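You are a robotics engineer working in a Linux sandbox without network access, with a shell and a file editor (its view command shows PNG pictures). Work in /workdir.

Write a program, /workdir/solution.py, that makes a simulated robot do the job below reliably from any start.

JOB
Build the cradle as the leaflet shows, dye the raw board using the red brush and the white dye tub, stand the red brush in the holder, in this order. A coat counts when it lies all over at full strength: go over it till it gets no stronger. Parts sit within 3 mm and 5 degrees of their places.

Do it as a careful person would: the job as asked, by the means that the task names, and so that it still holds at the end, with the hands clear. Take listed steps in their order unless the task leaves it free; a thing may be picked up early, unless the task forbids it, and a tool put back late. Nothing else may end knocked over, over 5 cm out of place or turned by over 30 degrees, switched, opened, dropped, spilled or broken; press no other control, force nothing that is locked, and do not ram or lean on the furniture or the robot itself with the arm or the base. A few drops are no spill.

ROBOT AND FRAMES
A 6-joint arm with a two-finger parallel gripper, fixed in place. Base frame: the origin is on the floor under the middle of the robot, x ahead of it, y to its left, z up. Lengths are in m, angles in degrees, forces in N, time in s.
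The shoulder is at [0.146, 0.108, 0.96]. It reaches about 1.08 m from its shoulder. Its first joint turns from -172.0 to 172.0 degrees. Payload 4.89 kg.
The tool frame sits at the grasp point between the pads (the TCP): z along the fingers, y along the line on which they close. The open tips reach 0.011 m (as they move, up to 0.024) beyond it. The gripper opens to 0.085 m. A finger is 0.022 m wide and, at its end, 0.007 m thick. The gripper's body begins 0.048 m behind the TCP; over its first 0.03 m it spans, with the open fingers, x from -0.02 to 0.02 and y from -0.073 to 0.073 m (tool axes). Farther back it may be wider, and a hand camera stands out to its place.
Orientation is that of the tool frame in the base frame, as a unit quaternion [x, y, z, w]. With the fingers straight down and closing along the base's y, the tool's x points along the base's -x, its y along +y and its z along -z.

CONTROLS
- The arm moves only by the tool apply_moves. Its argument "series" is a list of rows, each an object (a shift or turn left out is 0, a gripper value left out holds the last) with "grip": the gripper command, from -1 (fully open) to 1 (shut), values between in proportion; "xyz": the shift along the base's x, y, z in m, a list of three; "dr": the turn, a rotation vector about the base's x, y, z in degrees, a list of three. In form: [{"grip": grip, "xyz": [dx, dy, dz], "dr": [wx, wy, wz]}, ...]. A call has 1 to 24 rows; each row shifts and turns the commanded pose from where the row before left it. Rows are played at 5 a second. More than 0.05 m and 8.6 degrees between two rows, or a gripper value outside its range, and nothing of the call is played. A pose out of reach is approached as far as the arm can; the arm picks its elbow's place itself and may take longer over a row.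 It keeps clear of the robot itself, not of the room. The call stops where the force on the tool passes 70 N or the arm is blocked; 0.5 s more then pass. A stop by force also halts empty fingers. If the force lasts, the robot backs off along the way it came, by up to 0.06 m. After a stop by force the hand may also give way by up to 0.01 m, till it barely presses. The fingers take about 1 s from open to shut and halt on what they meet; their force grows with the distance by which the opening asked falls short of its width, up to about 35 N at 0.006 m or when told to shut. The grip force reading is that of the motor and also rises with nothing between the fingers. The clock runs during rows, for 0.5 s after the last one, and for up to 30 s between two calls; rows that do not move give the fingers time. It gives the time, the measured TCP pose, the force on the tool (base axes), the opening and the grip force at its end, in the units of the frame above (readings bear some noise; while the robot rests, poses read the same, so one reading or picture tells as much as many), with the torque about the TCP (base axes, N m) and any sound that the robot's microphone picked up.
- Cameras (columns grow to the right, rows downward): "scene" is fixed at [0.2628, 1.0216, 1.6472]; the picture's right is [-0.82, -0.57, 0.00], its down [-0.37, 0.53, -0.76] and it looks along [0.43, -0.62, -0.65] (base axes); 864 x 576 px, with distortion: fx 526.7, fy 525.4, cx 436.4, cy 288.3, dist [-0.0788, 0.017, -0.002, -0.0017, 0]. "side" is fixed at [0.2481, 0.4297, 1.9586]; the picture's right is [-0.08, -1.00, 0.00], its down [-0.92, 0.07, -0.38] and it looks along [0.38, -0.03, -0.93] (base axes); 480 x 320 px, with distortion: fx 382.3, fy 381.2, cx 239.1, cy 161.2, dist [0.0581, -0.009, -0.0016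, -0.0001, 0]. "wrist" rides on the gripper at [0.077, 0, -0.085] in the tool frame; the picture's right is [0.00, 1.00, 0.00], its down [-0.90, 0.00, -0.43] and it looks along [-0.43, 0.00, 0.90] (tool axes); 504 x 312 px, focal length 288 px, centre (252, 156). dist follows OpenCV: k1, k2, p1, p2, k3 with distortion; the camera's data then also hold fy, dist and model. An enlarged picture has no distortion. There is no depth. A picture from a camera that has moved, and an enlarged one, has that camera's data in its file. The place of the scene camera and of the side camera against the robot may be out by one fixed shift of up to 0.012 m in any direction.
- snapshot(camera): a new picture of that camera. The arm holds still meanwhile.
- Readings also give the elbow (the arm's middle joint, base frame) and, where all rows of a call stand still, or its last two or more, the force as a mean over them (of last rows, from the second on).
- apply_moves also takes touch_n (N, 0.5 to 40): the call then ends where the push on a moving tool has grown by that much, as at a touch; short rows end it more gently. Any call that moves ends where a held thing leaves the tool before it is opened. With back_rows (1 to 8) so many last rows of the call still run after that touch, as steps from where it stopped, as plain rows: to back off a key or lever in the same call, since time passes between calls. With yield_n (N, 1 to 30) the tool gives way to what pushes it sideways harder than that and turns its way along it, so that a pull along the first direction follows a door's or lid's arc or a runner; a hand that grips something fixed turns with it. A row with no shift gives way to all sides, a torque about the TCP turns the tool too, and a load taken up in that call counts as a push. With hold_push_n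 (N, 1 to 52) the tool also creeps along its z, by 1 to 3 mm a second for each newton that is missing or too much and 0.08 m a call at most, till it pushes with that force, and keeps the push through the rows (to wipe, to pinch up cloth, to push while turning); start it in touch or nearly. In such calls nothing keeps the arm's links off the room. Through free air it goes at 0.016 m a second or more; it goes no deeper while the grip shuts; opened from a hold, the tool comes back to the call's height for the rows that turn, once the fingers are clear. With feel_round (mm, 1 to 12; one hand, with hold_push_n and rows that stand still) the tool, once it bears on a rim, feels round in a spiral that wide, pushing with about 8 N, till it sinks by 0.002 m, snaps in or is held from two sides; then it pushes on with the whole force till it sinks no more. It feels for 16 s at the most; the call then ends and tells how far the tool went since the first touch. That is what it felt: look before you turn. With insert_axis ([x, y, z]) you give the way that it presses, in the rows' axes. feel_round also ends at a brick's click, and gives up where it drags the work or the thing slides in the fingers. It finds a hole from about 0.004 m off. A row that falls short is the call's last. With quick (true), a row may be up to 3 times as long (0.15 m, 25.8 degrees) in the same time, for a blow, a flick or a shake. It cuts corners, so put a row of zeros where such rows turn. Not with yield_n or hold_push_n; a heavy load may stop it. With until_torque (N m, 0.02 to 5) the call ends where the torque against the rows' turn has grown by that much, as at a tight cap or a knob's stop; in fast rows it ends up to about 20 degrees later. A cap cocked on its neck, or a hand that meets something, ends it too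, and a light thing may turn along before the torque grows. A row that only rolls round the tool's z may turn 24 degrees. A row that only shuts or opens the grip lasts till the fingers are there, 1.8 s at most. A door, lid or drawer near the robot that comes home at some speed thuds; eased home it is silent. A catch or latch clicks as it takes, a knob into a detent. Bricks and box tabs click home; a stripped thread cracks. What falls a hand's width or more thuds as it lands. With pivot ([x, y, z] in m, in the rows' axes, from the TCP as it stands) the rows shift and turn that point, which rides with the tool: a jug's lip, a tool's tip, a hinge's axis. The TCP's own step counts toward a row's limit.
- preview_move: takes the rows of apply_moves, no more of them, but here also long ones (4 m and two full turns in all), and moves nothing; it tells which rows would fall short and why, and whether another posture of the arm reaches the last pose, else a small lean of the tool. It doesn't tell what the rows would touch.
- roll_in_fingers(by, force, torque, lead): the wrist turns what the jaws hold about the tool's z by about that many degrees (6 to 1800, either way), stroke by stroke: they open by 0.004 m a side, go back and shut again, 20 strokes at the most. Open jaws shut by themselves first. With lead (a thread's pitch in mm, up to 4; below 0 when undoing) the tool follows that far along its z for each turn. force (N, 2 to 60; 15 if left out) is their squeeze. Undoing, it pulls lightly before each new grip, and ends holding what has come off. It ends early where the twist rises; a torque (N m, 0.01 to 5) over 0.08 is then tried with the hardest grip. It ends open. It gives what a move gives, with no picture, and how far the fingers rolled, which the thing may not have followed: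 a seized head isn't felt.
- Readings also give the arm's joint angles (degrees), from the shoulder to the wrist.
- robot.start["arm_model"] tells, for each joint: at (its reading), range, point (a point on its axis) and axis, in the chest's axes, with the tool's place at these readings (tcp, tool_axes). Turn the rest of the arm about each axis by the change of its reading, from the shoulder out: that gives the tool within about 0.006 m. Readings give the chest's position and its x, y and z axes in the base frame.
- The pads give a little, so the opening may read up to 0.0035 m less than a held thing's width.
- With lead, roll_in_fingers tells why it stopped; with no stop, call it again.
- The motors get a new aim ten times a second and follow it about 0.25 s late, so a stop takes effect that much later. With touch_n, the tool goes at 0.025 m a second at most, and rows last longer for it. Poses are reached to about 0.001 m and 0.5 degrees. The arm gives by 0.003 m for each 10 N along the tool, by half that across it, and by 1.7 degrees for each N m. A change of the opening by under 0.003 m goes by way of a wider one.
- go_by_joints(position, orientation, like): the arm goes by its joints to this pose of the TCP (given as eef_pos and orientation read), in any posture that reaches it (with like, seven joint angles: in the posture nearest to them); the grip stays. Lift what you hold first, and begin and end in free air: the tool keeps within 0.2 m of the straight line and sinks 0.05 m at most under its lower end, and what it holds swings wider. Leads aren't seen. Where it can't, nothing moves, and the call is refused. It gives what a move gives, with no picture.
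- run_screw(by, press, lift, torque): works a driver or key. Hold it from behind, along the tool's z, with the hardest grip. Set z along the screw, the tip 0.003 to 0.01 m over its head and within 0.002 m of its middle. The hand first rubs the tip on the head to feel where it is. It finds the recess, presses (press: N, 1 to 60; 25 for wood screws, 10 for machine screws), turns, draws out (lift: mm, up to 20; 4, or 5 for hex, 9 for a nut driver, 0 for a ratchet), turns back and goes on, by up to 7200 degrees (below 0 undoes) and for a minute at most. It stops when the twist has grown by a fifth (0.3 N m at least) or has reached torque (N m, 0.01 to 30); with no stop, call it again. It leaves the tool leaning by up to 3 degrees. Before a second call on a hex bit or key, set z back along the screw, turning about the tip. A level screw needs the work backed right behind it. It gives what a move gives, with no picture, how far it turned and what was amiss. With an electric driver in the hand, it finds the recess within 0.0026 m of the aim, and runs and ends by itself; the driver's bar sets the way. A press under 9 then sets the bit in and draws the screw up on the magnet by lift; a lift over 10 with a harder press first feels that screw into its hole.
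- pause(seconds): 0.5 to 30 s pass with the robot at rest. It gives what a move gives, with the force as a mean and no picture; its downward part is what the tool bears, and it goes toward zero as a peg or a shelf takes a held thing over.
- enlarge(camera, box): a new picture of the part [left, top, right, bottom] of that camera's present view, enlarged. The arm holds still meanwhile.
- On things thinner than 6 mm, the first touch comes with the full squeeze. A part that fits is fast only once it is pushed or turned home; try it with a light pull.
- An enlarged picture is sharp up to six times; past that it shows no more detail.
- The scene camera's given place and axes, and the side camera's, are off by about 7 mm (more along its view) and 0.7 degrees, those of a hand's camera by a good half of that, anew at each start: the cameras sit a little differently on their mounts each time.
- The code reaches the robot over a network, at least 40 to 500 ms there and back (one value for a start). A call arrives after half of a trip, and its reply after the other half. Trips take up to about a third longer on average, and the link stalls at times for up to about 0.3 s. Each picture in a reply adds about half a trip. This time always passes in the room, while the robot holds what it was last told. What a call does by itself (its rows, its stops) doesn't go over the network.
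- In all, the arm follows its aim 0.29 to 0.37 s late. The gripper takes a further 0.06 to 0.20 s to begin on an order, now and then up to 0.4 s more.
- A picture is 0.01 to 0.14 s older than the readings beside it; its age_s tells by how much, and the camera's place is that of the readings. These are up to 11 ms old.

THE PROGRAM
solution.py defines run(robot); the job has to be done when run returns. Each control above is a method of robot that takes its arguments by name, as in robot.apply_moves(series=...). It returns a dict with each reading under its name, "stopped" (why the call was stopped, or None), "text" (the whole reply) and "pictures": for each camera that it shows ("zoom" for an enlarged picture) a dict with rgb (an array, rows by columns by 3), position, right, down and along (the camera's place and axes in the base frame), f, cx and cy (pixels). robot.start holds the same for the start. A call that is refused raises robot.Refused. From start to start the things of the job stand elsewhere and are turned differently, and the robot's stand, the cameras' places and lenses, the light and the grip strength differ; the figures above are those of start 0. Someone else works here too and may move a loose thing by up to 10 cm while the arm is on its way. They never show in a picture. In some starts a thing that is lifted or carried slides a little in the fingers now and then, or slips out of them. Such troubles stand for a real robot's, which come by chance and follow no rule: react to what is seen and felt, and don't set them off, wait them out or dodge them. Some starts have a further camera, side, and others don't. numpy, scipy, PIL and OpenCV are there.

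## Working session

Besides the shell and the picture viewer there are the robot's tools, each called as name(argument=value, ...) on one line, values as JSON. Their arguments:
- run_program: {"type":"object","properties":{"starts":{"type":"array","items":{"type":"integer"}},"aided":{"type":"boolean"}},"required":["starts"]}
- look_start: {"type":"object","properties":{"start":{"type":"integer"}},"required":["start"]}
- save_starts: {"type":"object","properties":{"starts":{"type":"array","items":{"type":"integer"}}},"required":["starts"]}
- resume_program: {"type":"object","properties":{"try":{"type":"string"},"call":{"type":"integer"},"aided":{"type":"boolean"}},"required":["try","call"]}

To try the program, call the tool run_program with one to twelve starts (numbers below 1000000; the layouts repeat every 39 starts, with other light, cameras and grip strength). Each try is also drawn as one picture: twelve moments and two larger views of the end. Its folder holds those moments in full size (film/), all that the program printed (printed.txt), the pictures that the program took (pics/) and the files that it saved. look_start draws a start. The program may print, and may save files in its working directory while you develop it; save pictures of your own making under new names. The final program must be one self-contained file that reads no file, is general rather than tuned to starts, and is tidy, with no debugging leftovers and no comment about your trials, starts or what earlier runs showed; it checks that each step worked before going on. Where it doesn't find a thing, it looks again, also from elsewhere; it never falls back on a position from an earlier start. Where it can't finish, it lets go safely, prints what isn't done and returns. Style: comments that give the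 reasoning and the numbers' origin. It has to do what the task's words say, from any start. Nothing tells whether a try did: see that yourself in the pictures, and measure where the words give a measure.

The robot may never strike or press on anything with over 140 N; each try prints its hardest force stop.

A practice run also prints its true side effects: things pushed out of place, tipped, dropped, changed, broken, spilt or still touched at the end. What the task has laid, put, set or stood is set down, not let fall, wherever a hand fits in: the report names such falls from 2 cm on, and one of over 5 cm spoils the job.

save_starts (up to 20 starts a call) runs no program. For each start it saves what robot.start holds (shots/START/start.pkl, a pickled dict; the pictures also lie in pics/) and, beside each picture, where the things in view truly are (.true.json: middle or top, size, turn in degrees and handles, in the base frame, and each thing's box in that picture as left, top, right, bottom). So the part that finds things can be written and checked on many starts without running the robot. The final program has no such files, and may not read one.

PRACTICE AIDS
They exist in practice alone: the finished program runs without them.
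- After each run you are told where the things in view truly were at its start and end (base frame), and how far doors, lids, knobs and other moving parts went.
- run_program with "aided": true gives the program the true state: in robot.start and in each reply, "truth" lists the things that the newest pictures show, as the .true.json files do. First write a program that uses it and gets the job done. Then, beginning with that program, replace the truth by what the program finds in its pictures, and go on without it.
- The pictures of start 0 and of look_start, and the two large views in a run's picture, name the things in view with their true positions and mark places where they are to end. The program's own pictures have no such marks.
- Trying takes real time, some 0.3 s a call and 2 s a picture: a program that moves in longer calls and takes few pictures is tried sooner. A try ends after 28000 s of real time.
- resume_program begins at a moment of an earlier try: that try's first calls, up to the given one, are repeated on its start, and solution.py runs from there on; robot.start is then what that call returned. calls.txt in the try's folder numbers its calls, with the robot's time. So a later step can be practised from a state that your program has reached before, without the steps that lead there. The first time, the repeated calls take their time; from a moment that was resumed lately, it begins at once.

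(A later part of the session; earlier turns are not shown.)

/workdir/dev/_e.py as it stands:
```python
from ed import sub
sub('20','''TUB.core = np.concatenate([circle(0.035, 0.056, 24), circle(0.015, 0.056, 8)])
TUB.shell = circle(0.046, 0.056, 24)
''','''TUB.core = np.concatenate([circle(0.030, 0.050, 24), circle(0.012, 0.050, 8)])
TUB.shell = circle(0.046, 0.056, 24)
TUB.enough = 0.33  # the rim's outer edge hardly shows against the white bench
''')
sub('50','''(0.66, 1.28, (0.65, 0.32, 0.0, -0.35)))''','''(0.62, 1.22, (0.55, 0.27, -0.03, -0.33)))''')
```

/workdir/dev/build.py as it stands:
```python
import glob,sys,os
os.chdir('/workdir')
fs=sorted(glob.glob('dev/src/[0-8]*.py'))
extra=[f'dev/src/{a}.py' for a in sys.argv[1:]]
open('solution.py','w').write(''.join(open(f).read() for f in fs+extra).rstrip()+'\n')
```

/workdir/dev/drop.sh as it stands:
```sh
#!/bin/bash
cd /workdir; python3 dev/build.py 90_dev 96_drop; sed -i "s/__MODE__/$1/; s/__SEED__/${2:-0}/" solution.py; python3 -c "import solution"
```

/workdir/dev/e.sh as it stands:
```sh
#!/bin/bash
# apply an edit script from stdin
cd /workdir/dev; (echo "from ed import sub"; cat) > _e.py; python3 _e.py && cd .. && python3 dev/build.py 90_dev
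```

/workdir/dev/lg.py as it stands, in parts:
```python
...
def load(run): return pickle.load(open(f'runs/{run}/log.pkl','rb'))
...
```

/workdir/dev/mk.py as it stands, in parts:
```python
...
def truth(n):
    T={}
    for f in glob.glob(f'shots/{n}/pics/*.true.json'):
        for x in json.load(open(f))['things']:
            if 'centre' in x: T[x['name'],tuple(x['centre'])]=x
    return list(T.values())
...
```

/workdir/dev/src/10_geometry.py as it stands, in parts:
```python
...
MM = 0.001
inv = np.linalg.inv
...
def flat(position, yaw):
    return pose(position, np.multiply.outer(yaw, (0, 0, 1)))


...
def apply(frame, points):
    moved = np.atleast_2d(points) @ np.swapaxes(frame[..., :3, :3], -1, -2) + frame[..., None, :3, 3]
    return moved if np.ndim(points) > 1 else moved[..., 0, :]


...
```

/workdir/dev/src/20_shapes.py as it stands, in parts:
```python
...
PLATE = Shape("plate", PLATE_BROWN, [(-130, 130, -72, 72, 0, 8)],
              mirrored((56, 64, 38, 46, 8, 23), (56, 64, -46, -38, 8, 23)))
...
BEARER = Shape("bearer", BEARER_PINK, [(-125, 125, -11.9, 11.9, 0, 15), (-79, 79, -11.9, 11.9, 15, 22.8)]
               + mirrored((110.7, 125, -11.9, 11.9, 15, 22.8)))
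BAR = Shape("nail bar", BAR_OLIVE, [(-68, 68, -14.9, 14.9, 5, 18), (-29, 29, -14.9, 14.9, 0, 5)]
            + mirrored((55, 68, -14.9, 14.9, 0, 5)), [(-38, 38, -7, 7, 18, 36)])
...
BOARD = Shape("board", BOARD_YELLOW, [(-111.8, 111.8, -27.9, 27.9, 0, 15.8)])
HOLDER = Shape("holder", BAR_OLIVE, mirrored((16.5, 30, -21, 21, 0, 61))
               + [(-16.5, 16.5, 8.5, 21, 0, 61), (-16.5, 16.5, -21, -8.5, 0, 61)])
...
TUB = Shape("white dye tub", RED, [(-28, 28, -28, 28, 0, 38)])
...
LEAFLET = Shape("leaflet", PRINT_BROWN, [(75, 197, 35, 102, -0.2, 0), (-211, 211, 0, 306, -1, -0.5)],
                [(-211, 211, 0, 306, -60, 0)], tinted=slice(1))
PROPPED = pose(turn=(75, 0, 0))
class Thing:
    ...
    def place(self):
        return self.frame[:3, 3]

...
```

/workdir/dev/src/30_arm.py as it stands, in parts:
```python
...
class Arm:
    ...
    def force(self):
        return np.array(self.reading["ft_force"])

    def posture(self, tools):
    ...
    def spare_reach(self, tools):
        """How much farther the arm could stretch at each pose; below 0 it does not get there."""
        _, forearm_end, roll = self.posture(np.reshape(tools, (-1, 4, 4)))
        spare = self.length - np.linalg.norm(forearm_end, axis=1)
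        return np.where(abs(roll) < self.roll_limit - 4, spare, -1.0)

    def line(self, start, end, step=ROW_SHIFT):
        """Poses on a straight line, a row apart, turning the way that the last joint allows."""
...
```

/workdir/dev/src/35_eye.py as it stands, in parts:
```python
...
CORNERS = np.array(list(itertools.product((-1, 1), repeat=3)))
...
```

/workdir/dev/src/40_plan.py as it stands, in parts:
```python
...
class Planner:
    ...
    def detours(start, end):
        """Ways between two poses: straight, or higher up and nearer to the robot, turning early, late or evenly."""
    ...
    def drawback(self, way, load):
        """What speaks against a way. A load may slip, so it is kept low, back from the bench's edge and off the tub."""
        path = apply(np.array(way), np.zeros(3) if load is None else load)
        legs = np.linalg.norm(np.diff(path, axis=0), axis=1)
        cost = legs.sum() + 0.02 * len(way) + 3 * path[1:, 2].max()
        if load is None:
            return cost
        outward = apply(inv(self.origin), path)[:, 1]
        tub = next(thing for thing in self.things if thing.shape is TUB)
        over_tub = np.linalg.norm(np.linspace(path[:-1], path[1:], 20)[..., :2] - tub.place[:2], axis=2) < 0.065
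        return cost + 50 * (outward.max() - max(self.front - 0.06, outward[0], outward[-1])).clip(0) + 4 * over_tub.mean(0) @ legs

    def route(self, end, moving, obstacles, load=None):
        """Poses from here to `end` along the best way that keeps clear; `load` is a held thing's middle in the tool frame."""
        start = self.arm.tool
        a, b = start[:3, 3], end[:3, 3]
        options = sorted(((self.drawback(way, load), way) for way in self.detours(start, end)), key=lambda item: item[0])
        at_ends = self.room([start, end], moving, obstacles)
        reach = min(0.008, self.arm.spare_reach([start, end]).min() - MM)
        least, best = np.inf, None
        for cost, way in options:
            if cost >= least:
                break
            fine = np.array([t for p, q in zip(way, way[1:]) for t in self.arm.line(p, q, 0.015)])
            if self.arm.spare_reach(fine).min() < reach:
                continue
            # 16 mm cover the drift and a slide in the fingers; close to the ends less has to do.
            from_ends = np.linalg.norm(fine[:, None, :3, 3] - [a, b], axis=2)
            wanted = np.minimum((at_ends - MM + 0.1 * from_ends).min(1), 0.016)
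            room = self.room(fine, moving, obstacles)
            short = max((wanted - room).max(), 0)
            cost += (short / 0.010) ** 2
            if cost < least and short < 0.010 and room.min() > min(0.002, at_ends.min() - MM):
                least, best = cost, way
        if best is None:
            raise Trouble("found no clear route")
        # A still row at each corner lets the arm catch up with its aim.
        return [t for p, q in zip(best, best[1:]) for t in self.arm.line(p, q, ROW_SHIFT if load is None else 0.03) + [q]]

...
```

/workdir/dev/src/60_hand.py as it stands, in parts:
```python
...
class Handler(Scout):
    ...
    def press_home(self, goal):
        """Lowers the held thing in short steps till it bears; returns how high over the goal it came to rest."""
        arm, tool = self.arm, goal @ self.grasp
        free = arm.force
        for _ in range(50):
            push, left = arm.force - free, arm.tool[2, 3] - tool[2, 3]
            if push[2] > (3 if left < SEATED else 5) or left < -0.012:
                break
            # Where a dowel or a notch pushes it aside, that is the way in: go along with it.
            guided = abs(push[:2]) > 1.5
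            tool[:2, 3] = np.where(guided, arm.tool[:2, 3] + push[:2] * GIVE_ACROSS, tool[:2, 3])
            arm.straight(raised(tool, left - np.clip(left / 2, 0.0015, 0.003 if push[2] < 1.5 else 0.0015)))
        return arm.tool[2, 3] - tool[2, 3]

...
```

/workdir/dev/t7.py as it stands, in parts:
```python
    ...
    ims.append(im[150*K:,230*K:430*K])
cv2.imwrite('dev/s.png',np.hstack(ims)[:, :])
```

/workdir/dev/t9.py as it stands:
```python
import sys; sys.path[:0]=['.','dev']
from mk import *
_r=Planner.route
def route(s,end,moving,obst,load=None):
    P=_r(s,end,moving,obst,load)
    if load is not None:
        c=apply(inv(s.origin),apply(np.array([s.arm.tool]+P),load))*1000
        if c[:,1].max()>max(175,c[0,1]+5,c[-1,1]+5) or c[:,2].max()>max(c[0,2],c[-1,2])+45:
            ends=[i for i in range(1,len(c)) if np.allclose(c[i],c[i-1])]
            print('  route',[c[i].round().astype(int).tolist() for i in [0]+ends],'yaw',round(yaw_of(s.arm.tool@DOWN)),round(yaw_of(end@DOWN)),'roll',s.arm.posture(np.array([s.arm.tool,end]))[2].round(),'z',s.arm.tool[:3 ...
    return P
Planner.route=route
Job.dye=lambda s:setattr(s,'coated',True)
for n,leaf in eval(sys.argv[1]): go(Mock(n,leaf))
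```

```bash
cd /workdir; python3 - <<'EOF'
import pickle,numpy as np
L=pickle.load(open('runs/023_start15/log.pkl','rb'))
print(L[20]['reading'])
import glob
for r in sorted(glob.glob('runs/02[123]*')):
    try: L=pickle.load(open(r+'/log.pkl','rb'))
    except Exception: continue
    E=[e['reading'] for e in L if not e['held'] and 'ft_force' in e['reading']]
    F=np.array([e['ft_force'] for e in E]); ks=[k for k in E[-1] if 'mean' in k.lower()]
    s=f"{r} n{len(F)} mean {F.mean(0).round(2)} sd {F.std(0).round(2)}"
    for k in ks:
        G=np.array([e[k] for e in E if k in e]); s+=f" | {k} {G.mean(0).round(2)} sd {G.std(0).round(2)}"
    print(s)
EOF
```

```text
{'stopped': None, 'clock': 199.7, 'eef_pos': [0.6821, 0.5484, 1.0626], 'orientation': [-0.218, 0.963, -0.154, 0.034], 'ft_force': [-0.4, 0.1, 1.3], 'ft_torque': [0.01, 0.01, -0.01], 'gripper_width': 0.0854, 'grasp_force': 0.0, 'joint angles': [37.2, 64.2, 0.0, 2.6, 62.9, 107.8, 12.3], 'elbow': [0.3586, 0.2338, 1.1445], 'out of reach, approached as far as the arm can': 'row 3 (row 3: joint 3 at its end (1 is at the shoulder); short by 0.031 m and 4.0 degrees)', "joints allow a turn about the tool's z of": [160.0, -180.0], 'chest position': [0.0, -0.0, 0.96], 'chest axes': [[1.0, 0.0, 0.0], [0.0, 1.0, 0.0], [0.0, 0.0, 1.0]]}
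runs/021_start1 n34 mean [ 0.08 -0.05 -0.08] sd [0.51 0.47 0.49] | mean force [0.1  0.05 0.1 ] sd [0.22 0.29 0.26]
runs/021_start12 n34 mean [-0.08 -0.03 -0.15] sd [0.46 0.53 0.54] | mean force [ 0.03 -0.01  0.06] sd [0.26 0.31 0.25]
runs/021_start4 n109 mean [ 0.1  -0.    0.03] sd [0.49 0.48 0.52] | mean force [ 0.17 -0.01  0.09] sd [0.18 0.21 0.23]
runs/021_start5 n56 mean [-0.02  0.14 -0.  ] sd [0.43 0.52 0.53] | mean force [0.04 0.01 0.09] sd [0.2  0.25 0.16]
runs/021_start6 n37 mean [-0.05 -0.09  0.17] sd [0.52 0.46 0.48] | mean force [-0.01 -0.02  0.1 ] sd [0.23 0.32 0.3 ]
runs/021_start7 n40 mean [ 0.1  -0.04 -0.14] sd [0.56 0.52 0.5 ] | mean force [ 0.   -0.01  0.1 ] sd [0.23 0.26 0.27]
runs/021_start8 n44 mean [-0.16 -0.01  0.06] sd [0.46 0.46 0.41] | mean force [ 0.07 -0.01  0.04] sd [0.3  0.26 0.32]
runs/022_start10 n35 mean [-0.11  0.03 -0.13] sd [0.42 0.5  0.48] | mean force [ 0.02 -0.03  0.09] sd [0.25 0.28 0.27]
runs/022_start13 n25 mean [ 0.01 -0.02  0.07] sd [0.47 0.41 0.55] | mean force [ 0.05 -0.02  0.08] sd [0.21 0.26 0.28]
runs/022_start14 n30 mean [0.02 0.04 0.06] sd [0.54 0.48 0.54] | mean force [0.07 0.02 0.01] sd [0.24 0.26 0.25]
runs/022_start5 n25 mean [-0.05  0.13  0.06] sd [0.46 0.44 0.56] | mean force [-0.   -0.01  0.04] sd [0.28 0.29 0.2 ]
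runs/022_start6 n46 mean [-0.13  0.07  0.14] sd [0.41 0.54 0.45] | mean force [0.02 0.02 0.09] sd [0.27 0.28 0.31]
runs/022_start9 n25 mean [ 0.02 -0.04 -0.07] sd [0.47 0.47 0.49] | mean force [0.05 0.04 0.04] sd [0.25 0.27 0.26]
runs/023_start12 n142 mean [-0.   -0.02 -0.05] sd [0.51 0.45 0.48] | mean force [ 0.06 -0.03  0.09] sd [0.27 0.35 0.25]
runs/023_start15 n90 mean [ 0.   -0.02 -0.01] sd [0.49 0.46 0.59] | mean force [0.   0.   0.03] sd [0.23 0.27 0.23]
runs/023_start16 n12 mean [ 0.09  0.08 -0.13] sd [0.46 0.44 0.49] | mean force [ 0.02 -0.05  0.03] sd [0.31 0.33 0.13]
runs/023_start17 n73 mean [-0.11 -0.06 -0.08] sd [0.49 0.58 0.51] | mean force [ 0.04 -0.03  0.1 ] sd [0.25 0.23 0.28]
runs/023_start18 n52 mean [-0.08 -0.14 -0.01] sd [0.4  0.5  0.43] | mean force [ 0.11 -0.04  0.15] sd [0.21 0.21 0.25]
runs/023_start19 n135 mean [ 0.01  0.04 -0.06] sd [0.5  0.46 0.55] | mean force [ 0.08 -0.02  0.11] sd [0.24 0.34 0.21]
runs/023_start20 n59 mean [ 0.01 -0.03  0.11] sd [0.52 0.49 0.55] | mean force [-0.01 -0.01  0.09] sd [0.29 0.24 0.26]
```

```bash
cd /workdir; python3 - <<'EOF'
import pickle,numpy as np,glob
for r in sorted(glob.glob('runs/02[123]*')):
    try: L=pickle.load(open(r+'/log.pkl','rb'))
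    except Exception: continue
    keys=set()
    for i,e in enumerate(L):
        for k,v in e['reading'].items():
            if 'reach' in k: print(r[5:],i,e['tag'],e['reading']['eef_pos'],e['reading']['joint angles'],str(v)[:130])
            keys.add(k)
print(keys)
EOF
```

```text
023_start12 42 sweep [0.7271, 0.4987, 1.1299] [33.9, 61.1, 0.0, 1.1, 65.6, 112.3, 12.8] row 3 (row 3: joint 3 at its end (1 is at the shoulder); short by 0.028 m and 3.0 degrees)
023_start12 58 sweep [0.7323, 0.5134, 1.1063] [34.6, 62.9, 0.0, 1.4, 67.8, 112.8, 10.3] row 2 (row 2: joint 3 at its end (1 is at the shoulder); short by 0.013 m and 2.0 degrees)
023_start12 71 sweep [0.7325, 0.5133, 1.1071] [34.6, 61.8, 0.0, 3.6, 69.0, 112.7, 10.5] row 2 (row 2: joint 3 at its end (1 is at the shoulder); short by 0.011 m and 1.0 degrees)
023_start12 87 sweep [0.7247, 0.3879, 1.2082] [24.5, 53.4, 0.0, 1.1, 55.8, 103.7, 17.0] row 1 (row 1: joint 3 at its end (1 is at the shoulder); short by 0.035 m and 2.0 degrees)
023_start12 100 sweep [0.7378, 0.505, 1.1105] [34.0, 61.2, 0.0, 4.4, 69.5, 113.0, 9.6] row 2 (row 2: joint 3 at its end (1 is at the shoulder); short by 0.014 m and 2.0 degrees)
023_start12 116 sweep [0.7235, 0.6347, 1.148] [34.3, 61.3, 0.0, 2.6, 85.2, 86.1, 67.9] row 4 (row 4: joint 3 at its end (1 is at the shoulder); short by 0.01 m and 3.0 degrees)
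023_start12 129 sweep [0.602, 0.5694, 1.2642] [39.4, 50.2, 0.0, 1.2, 63.4, 99.2, 38.5] row 3 (row 3: joint 3 at its end (1 is at the shoulder); short by 0.027 m and 0.0 degrees)
023_start12 145 sweep [0.748, 0.2931, 1.1836] [16.3, 54.2, 0.0, 1.3, 49.6, 101.0, -5.0] row 1 (row 1: joint 3 at its end (1 is at the shoulder); short by 0.02 m and 2.0 degrees)
023_start15 20 sweep [0.6821, 0.5484, 1.0626] [37.2, 64.2, 0.0, 2.6, 62.9, 107.8, 12.3] row 3 (row 3: joint 3 at its end (1 is at the shoulder); short by 0.031 m and 4.0 degrees)
023_start15 33 sweep [0.6002, 0.5708, 1.2641] [39.7, 50.2, 0.0, 1.2, 63.4, 99.6, 38.8] row 3 (row 3: joint 3 at its end (1 is at the shoulder); short by 0.027 m and 0.0 degrees)
023_start16 8 sweep [0.7468, 0.4492, 1.1747] [26.1, 56.8, 0.0, 1.1, 64.5, 97.7, 60.9] row 10 (row 10: joint 3 at its end (1 is at the shoulder); short by 0.01 m and 1.0 degrees)
023_start19 73 sweep [0.7137, 0.5501, 1.1167] [36.8, 61.4, 0.0, 3.3, 71.3, 110.6, 14.5] row 3 (row 3: joint 3 at its end (1 is at the shoulder); short by 0.029 m and 4.0 degrees)
023_start19 86 sweep [0.602, 0.5711, 1.2618] [39.6, 50.3, 0.0, 1.4, 63.7, 99.5, 38.5] row 3 (row 3: joint 3 at its end (1 is at the shoulder); short by 0.025 m and 0.0 degrees)
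023_start19 99 sweep [0.6007, 0.5694, 1.264] [39.5, 50.2, 0.0, 1.2, 63.3, 99.3, 38.4] row 3 (row 3: joint 3 at its end (1 is at the shoulder); short by 0.026 m and 0.0 degrees)
023_start19 115 sweep [0.7269, 0.5129, 1.1108] [34.8, 62.6, 0.0, 1.2, 66.8, 112.6, 9.8] row 2 (row 2: joint 3 at its end (1 is at the shoulder); short by 0.018 m and 2.0 degrees)
023_start19 128 sweep [0.7135, 0.5495, 1.1171] [36.8, 61.4, 0.0, 3.3, 71.2, 110.7, 14.3] row 3 (row 3: joint 3 at its end (1 is at the shoulder); short by 0.029 m and 4.0 degrees)
023_start19 141 sweep [0.7243, 0.5145, 1.1123] [35.0, 61.6, 0.0, 3.1, 67.6, 112.8, 10.1] row 2 (row 2: joint 3 at its end (1 is at the shoulder); short by 0.021 m and 3.0 degrees)
{'chest axes', 'grasp_force', "joints allow a turn about the tool's z of", 'stopped', 'elbow', 'chest position', 'ft_torque', 'eef_pos', 'joint angles', 'gripper_width', 'mean force', 'orientation', 'clock', 'ft_force'}
```

```bash
cd /workdir; dev/e.sh <<'EOF'
sub('30', '''        return np.array(self.reading["ft_force"])
''', '''        """The force on the tool; the mean over a call's still rows has half the noise of one reading."""
        return np.array(self.reading.get("mean force", self.reading["ft_force"]))
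''')
sub('60', '''            guided = abs(push[:2]) > 1.5
''', '''            guided = (abs(push[:2]) > 1.5) & (self.held.shape is not BOARD)
''')
sub('40', '''        """What speaks against a way. A load may slip, so it is kept low, back from the bench's edge and off the tub."""
        path = apply(np.array(way), np.zeros(3) if load is None else load)
        legs = np.linalg.norm(np.diff(path, axis=0), axis=1)
        cost = legs.sum() + 0.02 * len(way) + 3 * path[1:, 2].max()
        if load is None:
            return cost
        outward = apply(inv(self.origin), path)[:, 1]
        tub = next(thing for thing in self.things if thing.shape is TUB)
        over_tub = np.linalg.norm(np.linspace(path[:-1], path[1:], 20)[..., :2] - tub.place[:2], axis=2) < 0.065
        return cost + 50 * (outward.max() - max(self.front - 0.06, outward[0], outward[-1])).clip(0) + 4 * over_tub.mean(0) @ legs
''', '''        """What speaks against a way. A load is kept low, back from the bench's edge and off the tub."""
        path = apply(np.array(way), np.zeros(3) if load is None else load)
        legs = np.linalg.norm(np.diff(path, axis=0), axis=1)
        cost = legs.sum() + 3 * path[1:, 2].max()
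        if load is None:
            return cost
        outward = apply(inv(self.origin), path) @ (0, 1, 0.4)  # the higher a fall, the farther it may bounce
        tub = next(thing for thing in self.things if thing.shape is TUB)
        over_tub = np.linalg.norm(np.linspace(path[:-1], path[1:], 20)[..., :2] - tub.place[:2], axis=2) < 0.065
        near_edge = outward.max() - max(self.front - 0.04, outward[0], outward[-1])
        return cost + 50 * max(near_edge, 0) + 4 * over_tub.mean(0) @ legs
''')
sub('40', '''        options = sorted(((self.drawback(way, load), way) for way in self.detours(start, end)), key=lambda item: item[0])
''', '''        options = [(0.02 * len(way) + self.drawback(way, load), way) for way in self.detours(start, end)]
''')
sub('40', '''        for cost, way in options:
            if cost >= least:
                break
            fine = np.array([t for p, q in zip(way, way[1:]) for t in self.arm.line(p, q, 0.015)])
            if self.arm.spare_reach(fine).min() < reach:
                continue
''', '''        for cost, way in sorted(options, key=lambda option: option[0]):
            if cost >= least:
                break
            fine = np.array([t for p, q in zip(way, way[1:]) for t in self.arm.line(p, q, 0.015)])
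            # Between the corners, a load that is held off its middle swings wide as the hand turns.
            cost = max(cost, 0.02 * len(way) + self.drawback([start, *fine], load))
            if cost >= least or self.arm.spare_reach(fine).min() < reach:
                continue
''')
EOF
python3 dev/build.py; export OMP_NUM_THREADS=1; (timeout 280 python3 -W ignore dev/t9.py "[(n,(361,37)) for n in (0,2,4,6,12)]" > dev/o1.txt 2>&1 &  timeout 280 python3 -W ignore dev/t9.py "[(n,(361,49)) for n in (1,3,5,19,20)]" > dev/o2.txt 2>&1; wait); cat dev/o1.txt dev/o2.txt | cut -c1-260
```

```text
0 (361, 37) ok earer c0.6 r0 t15 h41|earer c1.6 r0 t15 h31|l bar c4.5 r0 t40 h52|l bar c0.8 r0 t0 h52|board c0.5 r0 t0 h78 edge 23 high 78 tub 0 t209 cpu 33
  route [[-246, 150, 31], [-226, 123, 101], [95, 0, 101], [95, 0, 51]] yaw -107 0 roll [115.  14.] z [-0.19 -0.61 -0.77] [ 0.64  0.   -0.77]
2 (361, 37) ok earer c0.6 r0 t15 h41|earer c1.7 r0 t0 h31|l bar c3.3 r0 t40 h92|l bar c1.0 r0 t0 h52|board c0.5 r0 t0 h78 edge 55 high 92 tub 0 t213 cpu 28
4 (361, 37) ok earer c0.9 r0 t20 h41|earer c3.3 r5 t0 h40|l bar c3.1 r0 t40 h52|l bar c0.7 r0 t0 h70|board c0.5 r0 t0 h78 edge 61 high 78 tub 0 t199 cpu 27
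6 (361, 37) ok earer c0.6 r0 t15 h41|earer c0.6 r0 t15 h31|l bar c3.9 r0 t0 h70|l bar c3.0 r0 t40 h52|l bar c1.0 r0 tnan h52|board c0.5 r0 t0 h78 edge 52 high 78 tub 0 t237 cpu 60
  route [[288, 151, 33], [288, 151, 122], [0, 151, 122], [0, -42, 42]] yaw 83 90 roll [-62. -92.] z [ 0.04  0.34 -0.94] [ 0.    0.34 -0.94]
  route [[291, 90, 33], [291, 110, 92], [0, 61, 92], [0, 42, 42]] yaw -87 -90 roll [111.  94.] z [-0.    0.09 -1.  ] [ 0.    0.09 -1.  ]
12 (361, 37) ok earer c1.0 r0 t20 h111|earer c1.1 r0 t5 h81|l bar c3.1 r0 t40 h77|l bar c0.8 r0 t0 h42|board c0.6 r0 t10 h78 edge 47 high 111 tub 115 t217 cpu 34
1 (361, 49) ok earer c0.6 r0 t15 h41|earer c2.3 r5 t15 h31|l bar c4.5 r0 t50 h52|l bar c1.3 r0 t25 h52|board c0.5 r0 t0 h78 edge 52 high 78 tub 0 t201 cpu 38
3 (361, 49) ok earer c0.6 r0 t15 h41|earer c2.4 r-5 t15 h31|l bar c4.4 r0 t50 h62|l bar c0.8 r0 t0 h77|board c0.5 r0 t0 h78 edge 43 high 78 tub 0 t211 cpu 34
5 (361, 49) ok earer c0.6 r0 t15 h41|earer c2.2 r0 t10 h31|l bar c4.7 r0 t40 h52|l bar c0.9 r0 t0 h52|board c0.5 r0 t0 h78 edge 49 high 78 tub 0 t199 cpu 30
19 (361, 49) ok earer c1.4 r0 t30 h41|earer c2.2 r5 t10 h31|l bar c4.4 r0 t50 h52|l bar c0.7 r0 t0 h52|board c0.5 r0 t0 h78 edge 49 high 78 tub 0 t202 cpu 29
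20 (361, 49) ok earer c0.6 r0 t15 h41|earer c5.4 r5 t10 h31|l bar c4.4 r0 t50 h52|l bar c0.8 r0 t0 h52|board c0.5 r0 t0 h78 edge 43 high 78 tub 0 t197 cpu 38
```

```bash
cd /workdir; cat > dev/lay.py <<'EOF'
import sys; sys.path[:0]=['.','dev']
from mk import *
ims=[]
for n in range(25):
    T=truth(n); h=[x for x in T if 'brush' in x['name']][0]['centre']; O=flat((h[0]-0.0228,h[1]+0.305,0.8),90)
    im=np.full((150,400,3),255,np.uint8)
    def px(p): q=apply(inv(O),p); return np.column_stack([175-q[:,0]*400+45,(q[:,1]+0.12)*400]).astype(np.int32)
    things=[Thing(PLATE,O),Thing(LEAFLET,O@flat((361*MM,37*MM,0),180)@PROPPED),Thing(HOLDER,flat((h[0],h[1],0.8),0))]
    for x in T:
        for k,sh,dy in (('bearer',BEARER,0),('bar',BAR,90),('board',BOARD,0),('tub',TUB,0)):
            if x['name'].endswith(k): things.append(Thing(sh,flat((*x['centre'][:2],0.8),x['yaw']+dy)))
    for t in things:
        P=apply(t.frame@(t.shape.solid if t.shape is PLATE else t.shape.hull),CORNERS).reshape(-1,3)
        cv2.fillConvexPoly(im,cv2.convexHull(px(P)),{PLATE:(90,110,140),LEAFLET:(220,220,220),HOLDER:(0,90,90),BEARER:(140,160,230),BAR:(60,150,150),BOARD:(100,220,240),TUB:(0,0,200)}[t.shape])
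    cv2.line(im,(0,int(.32*400)),(400,int(.32*400)),(0,0,0)); cv2.putText(im,str(n),(370,20),0,.6,(0,0,0)); ims.append(im[:135])
while len(ims)%4: ims.append(ims[0]*0+255)
cv2.imwrite('dev/s.png',np.vstack([np.hstack(ims[i:i+4]) for i in range(0,len(ims),4)]))
EOF
python3 dev/lay.py
```

```text
(no output)
```

View /workdir/dev/s.png

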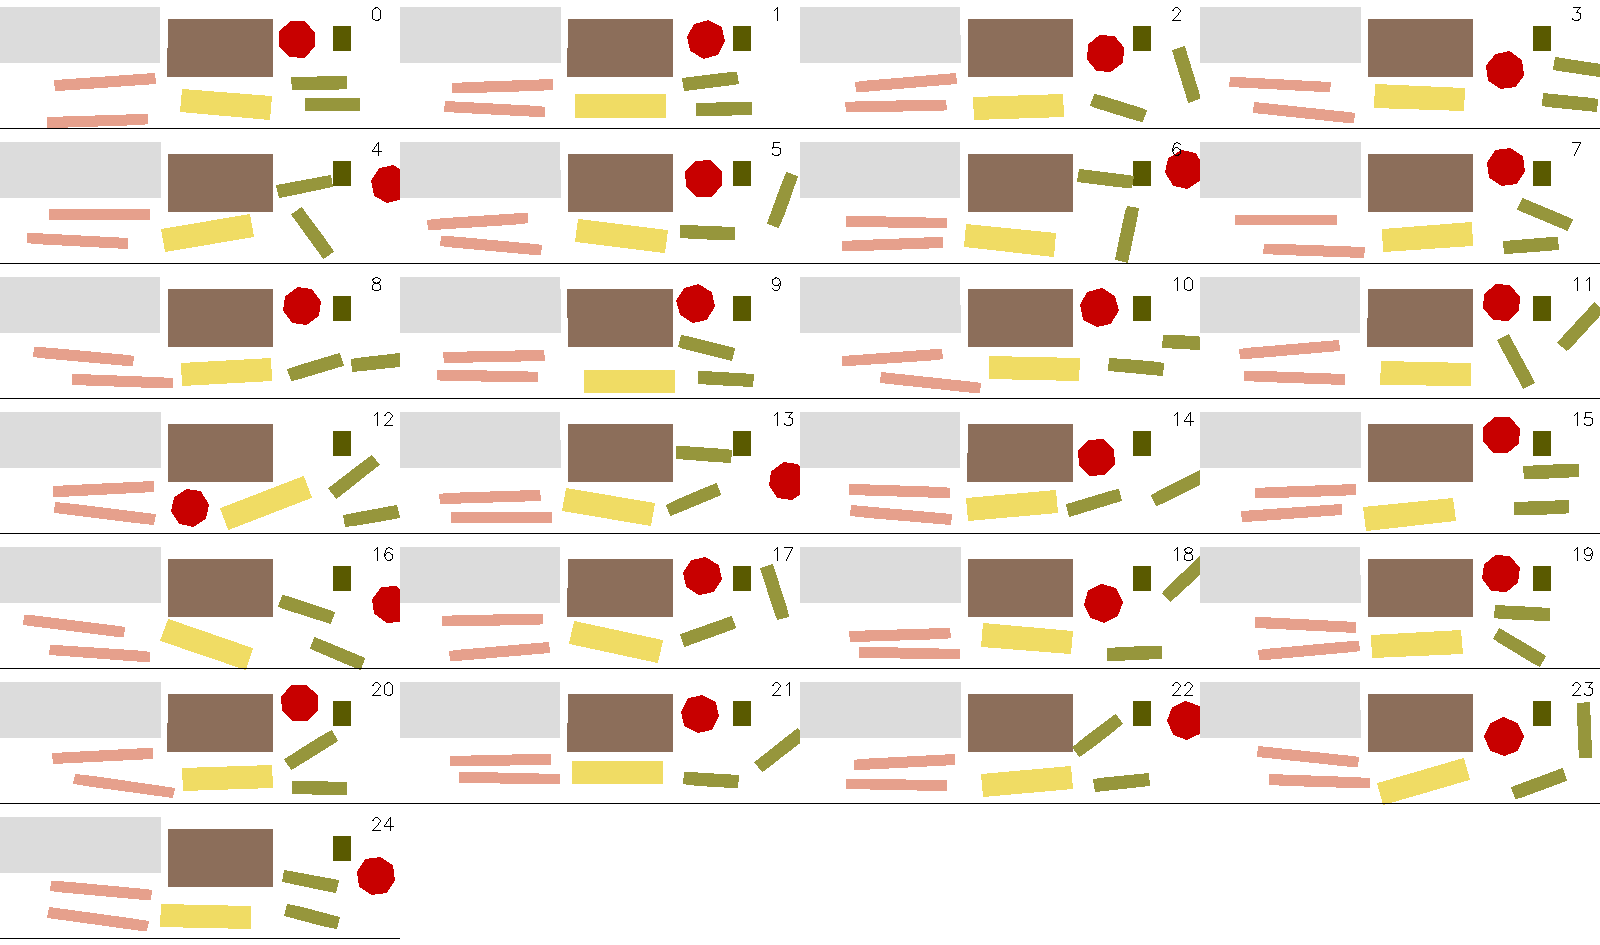

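```bash
cd /workdir; dev/drop.sh "dict(most=3,part=0,brush=0.35,quick=1,until=1000)" 1
```

```text
(no output)
```

run_program(starts=[16,21,22,23,24,12,4,7], aided=true)

```text
start 16: the program ran to its end; ended at 1553 s after 791 calls; force stops 0; side effects: none; picture: runs/024_start16/film.png
truly, at the start (base frame, m): notched bearer middle [0.742, 0.391, 0.812], turned -94.0 degrees; short nail bar middle [0.742, -0.204, 0.818], turned 157.0 degrees; notched bearer middle [0.81, 0.455, 0.812], turned 83.0 degrees; short nail bar middle [0.852, -0.126, 0.818], turned -18.0 degrees; raw board middle [0.763, 0.123, 0.808], turned -109.0 degrees; red brush middle [0.928, -0.215, 0.886], turned -90.0 degrees; white dye tub middle [0.864, -0.338, 0.828], turned 52.0 degrees; holder top [0.928, -0.215, 0.804], turned -90.0 degrees
truly, at the end (base frame, m): notched bearer middle [0.947, 0.09, 0.821], turned -90.0 degrees; short nail bar middle [0.906, 0.186, 0.838], turned -90.0 degrees; notched bearer middle [0.863, 0.09, 0.821], turned 90.0 degrees; short nail bar middle [0.905, -0.004, 0.838], turned -90.0 degrees; raw board middle [0.905, 0.09, 0.864], turned -90.0 degrees; red brush middle [0.928, -0.217, 0.886], turned -90.0 degrees; white dye tub middle [0.864, -0.338, 0.828], turned 52.0 degrees; holder top [0.928, -0.215, 0.804], turned -90.0 degrees; dyed maple slat middle [1.059, -0.295, 0.828], turned -90.0 degrees
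t -0.7 off [-0.1  0.3] F [-0.17  0.16  4.59]
   seat True left -0.7 F [-0.17  0.16  4.59]
   sight #128/1 q0.85 red brush err [ 2.6 -0.9 -0.6]
Traceback (most recent call last):
  File "solution.py", line 1628, in run
    try: _run(robot)
         ~~~~^^^^^^^
  File "solution.py", line 1564, in run
    undone = job.work()
  File "solution.py", line 1535, in work
    if self.step():
       ~~~~~~~~~^^
  File "solution.py", line 1599, in wrapped
    b=before(self,*a,**k) if before else None; r=f(self,*a,**k)
      ~~~~~~^^^^^^^^^^^^^
  File "solution.py", line 1610, in _limit
    if s.arm.reading['clock']>LIMIT[0]: raise RuntimeError('dev time limit')
                                        ^^^^^^^^^^^^^^^^^^^^^^^^^^^^^^^^^^^^
RuntimeError: dev time limit

cpu 220 clock 1552.9 pictures 129

start 21: the program ran to its end; ended at 1549 s after 877 calls; force stops 0; side effects: none; picture: runs/024_start21/film.png
truly, at the start (base frame, m): notched bearer middle [0.617, 0.567, 0.812], turned -91.0 degrees; short nail bar middle [0.613, 0.063, 0.818], turned -4.0 degrees; notched bearer middle [0.662, 0.588, 0.812], turned -89.0 degrees; short nail bar middle [0.687, -0.11, 0.818], turned 38.0 degrees; raw board middle [0.632, 0.296, 0.808], turned -90.0 degrees; red brush middle [0.778, -0.015, 0.886], turned -90.0 degrees; white dye tub middle [0.778, 0.09, 0.828], turned -30.0 degrees; holder top [0.778, -0.015, 0.804], turned -90.0 degrees
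truly, at the end (base frame, m): notched bearer middle [0.797, 0.29, 0.821], turned 90.0 degrees; short nail bar middle [0.613, 0.063, 0.818], turned -4.0 degrees; notched bearer middle [0.669, 0.564, 0.812], turned 90.0 degrees; short nail bar middle [0.687, -0.11, 0.818], turned 38.0 degrees; raw board middle [0.632, 0.296, 0.808], turned -90.0 degrees; red brush middle [0.778, -0.015, 0.886], turned -90.0 degrees; white dye tub middle [0.778, 0.09, 0.828], turned -30.0 degrees; holder top [0.778, -0.015, 0.804], turned -90.0 degrees; nail cradle leaflet middle [0.774, 0.647, 0.947], turned -89.0 degrees; paper-wrapped board middle [1.052, 0.512, 0.815], turned -90.0 degrees; small pigeonhole drawer middle [1.1, 0.54, 0.857], turned -178.0 degrees
at False left 3.2 F [  0.3 -12.8   2.5]
Setback: the bearer would not go into its place
   pressed left 3.2 off [0.6 0.2] F [-1.26  0.16  4.36]
Traceback (most recent call last):
  File "solution.py", line 1628, in run
    try: _run(robot)
         ~~~~^^^^^^^
  File "solution.py", line 1564, in run
    undone = job.work()
  File "solution.py", line 1535, in work
    if self.step():
       ~~~~~~~~~^^
  File "solution.py", line 1599, in wrapped
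    b=before(self,*a,**k) if before else None; r=f(self,*a,**k)
      ~~~~~~^^^^^^^^^^^^^
  File "solution.py", line 1610, in _limit
    if s.arm.reading['clock']>LIMIT[0]: raise RuntimeError('dev time limit')
                                        ^^^^^^^^^^^^^^^^^^^^^^^^^^^^^^^^^^^^
RuntimeError: dev time limit

cpu 219 clock 1549.2 pictures 74

start 22: the program ran to its end; ended at 1272 s after 603 calls; force stops 0; side effects: none; picture: runs/024_start22/film.png
truly, at the start (base frame, m): notched bearer middle [0.701, 0.499, 0.812], turned -91.0 degrees; short nail bar middle [0.707, -0.064, 0.818], turned -174.0 degrees; notched bearer middle [0.757, 0.479, 0.812], turned -87.0 degrees; short nail bar middle [0.824, -0.004, 0.818], turned 38.0 degrees; raw board middle [0.709, 0.172, 0.808], turned -85.0 degrees; red brush middle [0.878, -0.115, 0.886], turned -90.0 degrees; white dye tub middle [0.862, -0.226, 0.828], turned -156.0 degrees; holder top [0.878, -0.115, 0.804], turned -90.0 degrees
truly, at the end (base frame, m): notched bearer middle [0.897, 0.19, 0.821], turned -90.0 degrees; short nail bar middle [0.855, 0.285, 0.838], turned -90.0 degrees; notched bearer middle [0.813, 0.19, 0.821], turned -90.0 degrees; short nail bar middle [0.855, 0.095, 0.838], turned -90.0 degrees; raw board middle [0.855, 0.191, 0.864], turned -90.0 degrees; red brush middle [0.878, -0.111, 0.886], turned -90.0 degrees; white dye tub middle [0.862, -0.226, 0.828], turned -156.0 degrees; holder top [0.878, -0.115, 0.804], turned -90.0 degrees
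1  0.2] [ 0.   0.  -0.1] red brush err [ 0.5 -0.5 -0.5]
   sight #94/1 q0.87 white dye tub err [-0.8 -0.6  0. ]
   hold #95 q0.90 moved [-0.2 -0.3 -0.1] [0.  0.1 0.1] red brush err [ 0.7 -0.5 -1.1]
   hold #96 q0.91 moved [-0.1 -0.2  0.3] [ 0.  -0.  -0.1] red brush err [ 1.1 -1.2 -0.4]
   sight #96/1 q0.93 board err [-0.  -0.5  0.3] yaw -0.3
   coat #96 [0, 0, 0, 0, 0, 0, 0, 0, 0, 0, 0, 0, 0, 0, 0, 0]
   hold #97 q0.85 moved [ 0.   0.  -0.3] [ 0.  -0.1 -0. ] red brush err [ 0.5 -1.  -0.3]
   pressed left -0.5 off [ 0.8 -0.4] F [0.75 0.41 4.31]
   seat True left -0.5 F [0.75 0.41 4.31]
   sight #100/3 q0.60 red brush err [-0.5 -0.9 -1. ] tilt 3/3
   sight #102/2 q0.90 board err [-0.2 -0.   0.3] yaw -0.3
Done: cradle built, board dyed, brush in its holder.
cpu 272 clock 1272.1 pictures 103

start 23: the program ran to its end; ended at 1557 s after 567 calls; force stops 0; side effects: none; picture: runs/024_start23/film.png
truly, at the start (base frame, m): notched bearer middle [0.759, 0.541, 0.812], turned -92.0 degrees; short nail bar middle [0.753, -0.007, 0.818], turned 20.0 degrees; notched bearer middle [0.821, 0.57, 0.812], turned 84.0 degrees; short nail bar middle [0.887, -0.121, 0.818], turned -88.0 degrees; raw board middle [0.759, 0.282, 0.808], turned -74.0 degrees; red brush middle [0.928, -0.015, 0.886], turned -90.0 degrees; white dye tub middle [0.871, 0.08, 0.828], turned -112.0 degrees; holder top [0.928, -0.015, 0.804], turned -90.0 degrees
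truly, at the end (base frame, m): notched bearer middle [0.947, 0.29, 0.821], turned -90.0 degrees; short nail bar middle [0.905, 0.195, 0.838], turned -90.0 degrees; notched bearer middle [0.863, 0.29, 0.821], turned 90.0 degrees; short nail bar middle [0.906, 0.384, 0.838], turned -90.0 degrees; raw board middle [0.906, 0.289, 0.864], turned -90.0 degrees; red brush middle [0.957, 0.155, 0.827], turned -76.0 degrees; white dye tub middle [0.871, 0.08, 0.828], turned -112.0 degrees; holder top [0.928, -0.015, 0.804], turned -90.0 degrees
77 0.1   0.968] # 129
   sight #131/3 q0.24 red brush NONE red brush err [-80.2 -49.3 141. ] tilt 0/79
Setback: did not find the red brush again
find_again red brush [0.877 0.1   0.968] # 139
   sight #141/3 q0.24 red brush NONE red brush err [-80.2 -49.3 141. ] tilt 0/79
Setback: did not find the red brush again
find_again red brush [0.877 0.1   0.968] # 152
   sight #154/3 q0.23 red brush NONE red brush err [-80.2 -49.3 141. ] tilt 0/79
Setback: did not find the red brush again
find_again red brush [0.877 0.1   0.968] # 162
   sight #164/3 q0.23 red brush NONE red brush err [-80.2 -49.3 141. ] tilt 0/79
Setback: did not find the red brush again
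Not done: the coat is not at full strength; the brush is not in the holder; the red brush was lost from sight
cpu 454 clock 1556.9 pictures 178

start 24: the program ran to its end; ended at 923 s after 424 calls; force stops 0; side effects: none; picture: runs/024_start24/film.png
truly, at the start (base frame, m): notched bearer middle [0.702, 0.495, 0.812], turned -98.0 degrees; short nail bar middle [0.709, -0.04, 0.818], turned -14.0 degrees; notched bearer middle [0.774, 0.487, 0.812], turned -95.0 degrees; short nail bar middle [0.797, -0.036, 0.818], turned 169.0 degrees; raw board middle [0.709, 0.226, 0.808], turned -91.0 degrees; red brush middle [0.878, -0.115, 0.886], turned -90.0 degrees; white dye tub middle [0.81, -0.2, 0.828], turned 10.0 degrees; holder top [0.878, -0.115, 0.804], turned -90.0 degrees
truly, at the end (base frame, m): notched bearer middle [0.897, 0.19, 0.821], turned -90.0 degrees; short nail bar middle [0.855, 0.285, 0.838], turned -90.0 degrees; notched bearer middle [0.813, 0.19, 0.821], turned -90.0 degrees; short nail bar middle [0.855, 0.095, 0.838], turned -90.0 degrees; raw board middle [0.855, 0.191, 0.864], turned -90.0 degrees; red brush middle [0.828, -0.12, 0.806], turned -62.0 degrees; white dye tub middle [0.81, -0.2, 0.828], turned 10.0 degrees; holder top [0.878, -0.115, 0.804], turned -90.0 degrees
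  0.798] # 67
   found q0.60 [ 0.827 -0.119  0.798] red brush err [-0.7  0.6 -2. ] tilt 89/90
Setback: found no way to take the red brush
find_again red brush [ 0.827 -0.119  0.798] # 70
   found q0.51 [ 0.827 -0.119  0.798] red brush err [-0.7  0.8 -2.2] tilt 89/90
Setback: found no way to take the red brush
find_again red brush [ 0.827 -0.119  0.798] # 73
   found q0.28 [ 0.827 -0.119  0.799] red brush err [-0.7  0.8 -1.4] tilt 89/90
Setback: found no way to take the red brush
find_again red brush [ 0.827 -0.119  0.799] # 76
   found q0.31 [ 0.827 -0.119  0.798] red brush err [-0.9  0.7 -1.7] tilt 89/90
Setback: found no way to take the red brush
Not done: the coat is not at full strength; the brush is not in the holder; the red brush was lost from sight
cpu 179 clock 923.0 pictures 79

start 12: the program ran to its end; ended at 1506 s after 610 calls; force stops 0; side effects: np brush on the floor; picture: runs/024_start12/film.png
truly, at the start (base frame, m): notched bearer middle [0.754, 0.478, 0.812], turned -97.0 degrees; short nail bar middle [0.747, -0.188, 0.818], turned 10.0 degrees; notched bearer middle [0.815, 0.481, 0.812], turned -87.0 degrees; short nail bar middle [0.846, -0.145, 0.818], turned -142.0 degrees; raw board middle [0.78, 0.075, 0.808], turned -69.0 degrees; red brush middle [0.928, -0.115, 0.886], turned -90.0 degrees; white dye tub middle [0.768, 0.265, 0.828], turned 169.0 degrees; holder top [0.928, -0.115, 0.804], turned -90.0 degrees
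truly, at the end (base frame, m): notched bearer middle [0.947, 0.19, 0.821], turned -90.0 degrees; short nail bar middle [0.906, 0.095, 0.838], turned -90.0 degrees; notched bearer middle [0.863, 0.19, 0.821], turned -90.0 degrees; short nail bar middle [0.905, 0.285, 0.838], turned -90.0 degrees; raw board middle [0.905, 0.19, 0.864], turned -90.0 degrees; red brush middle [0.583, 0.321, 0.006], turned 77.0 degrees; white dye tub middle [0.768, 0.266, 0.828], turned 169.0 degrees; holder top [0.928, -0.115, 0.804], turned -90.0 degrees; nail cradle leaflet middle [0.931, 0.55, 0.947], turned -90.0 degrees
0.38 red brush NONE red brush err [154.9 -62.  803.7] tilt 8/90
   found q0.36 [0.747 0.25  0.824] red brush err [158.4 -72.3 818.6] tilt 6/90
Traceback (most recent call last):
  File "solution.py", line 1628, in run
    try: _run(robot)
         ~~~~^^^^^^^
  File "solution.py", line 1564, in run
    undone = job.work()
  File "solution.py", line 1535, in work
    if self.step():
       ~~~~~~~~~^^
  File "solution.py", line 1599, in wrapped
    b=before(self,*a,**k) if before else None; r=f(self,*a,**k)
      ~~~~~~^^^^^^^^^^^^^
  File "solution.py", line 1610, in _limit
    if s.arm.reading['clock']>LIMIT[0]: raise RuntimeError('dev time limit')
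                                        ^^^^^^^^^^^^^^^^^^^^^^^^^^^^^^^^^^^^
RuntimeError: dev time limit

cpu 466 clock 1506.0 pictures 188

start 4: the program ran to its end; ended at 1062 s after 373 calls; force stops 0; side effects: none; picture: runs/024_start4/film.png
truly, at the start (base frame, m): notched bearer middle [0.761, 0.546, 0.812], turned -93.0 degrees; short nail bar middle [0.78, -0.042, 0.818], turned -54.0 degrees; notched bearer middle [0.827, 0.491, 0.812], turned -90.0 degrees; short nail bar middle [0.897, -0.022, 0.818], turned -169.0 degrees; raw board middle [0.78, 0.221, 0.808], turned -80.0 degrees; red brush middle [0.928, -0.115, 0.886], turned -90.0 degrees; white dye tub middle [0.902, -0.235, 0.828], turned -78.0 degrees; holder top [0.928, -0.115, 0.804], turned -90.0 degrees
truly, at the end (base frame, m): notched bearer middle [0.947, 0.19, 0.821], turned -90.0 degrees; short nail bar middle [0.906, 0.285, 0.838], turned -90.0 degrees; notched bearer middle [0.863, 0.19, 0.821], turned -90.0 degrees; short nail bar middle [0.906, 0.095, 0.838], turned -90.0 degrees; raw board middle [0.905, 0.19, 0.864], turned -90.0 degrees; red brush middle [0.928, -0.266, 0.863], turned -51.0 degrees; white dye tub middle [0.902, -0.235, 0.828], turned -78.0 degrees; holder top [0.928, -0.115, 0.804], turned -90.0 degrees
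 0.857] # 67
   found q0.28 [ 0.928 -0.264  0.868] red brush err [ 1.1  0.1 -0.8] tilt 70/70
Setback: found no way to take the red brush
find_again red brush [ 0.928 -0.264  0.868] # 70
   found q0.26 [ 0.93  -0.267  0.856] red brush err [ 1.1  0.1 -1. ] tilt 70/70
Setback: found no way to take the red brush
find_again red brush [ 0.93  -0.267  0.856] # 73
   found q0.24 [ 0.93  -0.267  0.856] red brush err [ 1.1  0.1 -1. ] tilt 70/70
Setback: found no way to take the red brush
find_again red brush [ 0.93  -0.267  0.856] # 76
   found q0.52 [ 0.931 -0.267  0.856] red brush err [ 1.3  0.2 -1.1] tilt 70/70
Setback: found no way to take the red brush
Not done: the coat is not at full strength; the brush is not in the holder; the red brush was lost from sight
cpu 647 clock 1061.8 pictures 79

start 7: the program ran to its end; ended at 870 s after 337 calls; force stops 0; side effects: none; picture: runs/024_start7/film.png
truly, at the start (base frame, m): notched bearer middle [0.736, 0.455, 0.812], turned -92.0 degrees; short nail bar middle [0.749, -0.088, 0.818], turned 4.0 degrees; notched bearer middle [0.813, 0.525, 0.812], turned -90.0 degrees; short nail bar middle [0.826, -0.123, 0.818], turned 157.0 degrees; raw board middle [0.77, 0.171, 0.808], turned -86.0 degrees; red brush middle [0.928, -0.115, 0.886], turned -90.0 degrees; white dye tub middle [0.945, -0.025, 0.828], turned -80.0 degrees; holder top [0.928, -0.115, 0.804], turned -90.0 degrees
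truly, at the end (base frame, m): notched bearer middle [0.863, 0.19, 0.821], turned -90.0 degrees; short nail bar middle [0.906, 0.285, 0.838], turned -90.0 degrees; notched bearer middle [0.947, 0.19, 0.821], turned -90.0 degrees; short nail bar middle [0.905, 0.094, 0.838], turned -90.0 degrees; raw board middle [0.906, 0.19, 0.864], turned -90.0 degrees; red brush middle [0.858, 0.079, 0.844], turned -89.0 degrees; white dye tub middle [0.945, -0.025, 0.828], turned -80.0 degrees; holder top [0.928, -0.115, 0.804], turned -90.0 degrees
082 0.836] red brush err [ 0.5  0.9 -2.2] tilt 68/69
Setback: found no way to take the red brush
find_again red brush [0.859 0.082 0.836] # 69
   found q0.44 [0.854 0.077 0.851] red brush err [-4.2 -3.2 12.8] tilt 80/69
take red brush t=799.2 cost 9.7 roll 0 w 0.017 at [62.  0. 37.] z [ 0.04 -0.35 -0.94]
   sight #72/1 q0.50 red brush err [ 0.8 -0.9 12.8] tilt 80/69
   sight #73/1 q0.37 red brush NONE red brush err [ 0.8 -0.9 12.8] tilt 80/69
Setback: the red brush is not where it was
find_again red brush [0.859 0.079 0.851] # 74
   found q0.57 [0.858 0.082 0.837] red brush err [ 0.3  1.1 -1.4] tilt 68/69
Setback: found no way to take the red brush
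Not done: the coat is not at full strength; the brush is not in the holder; the red brush was lost from sight
cpu 212 clock 869.6 pictures 77
```

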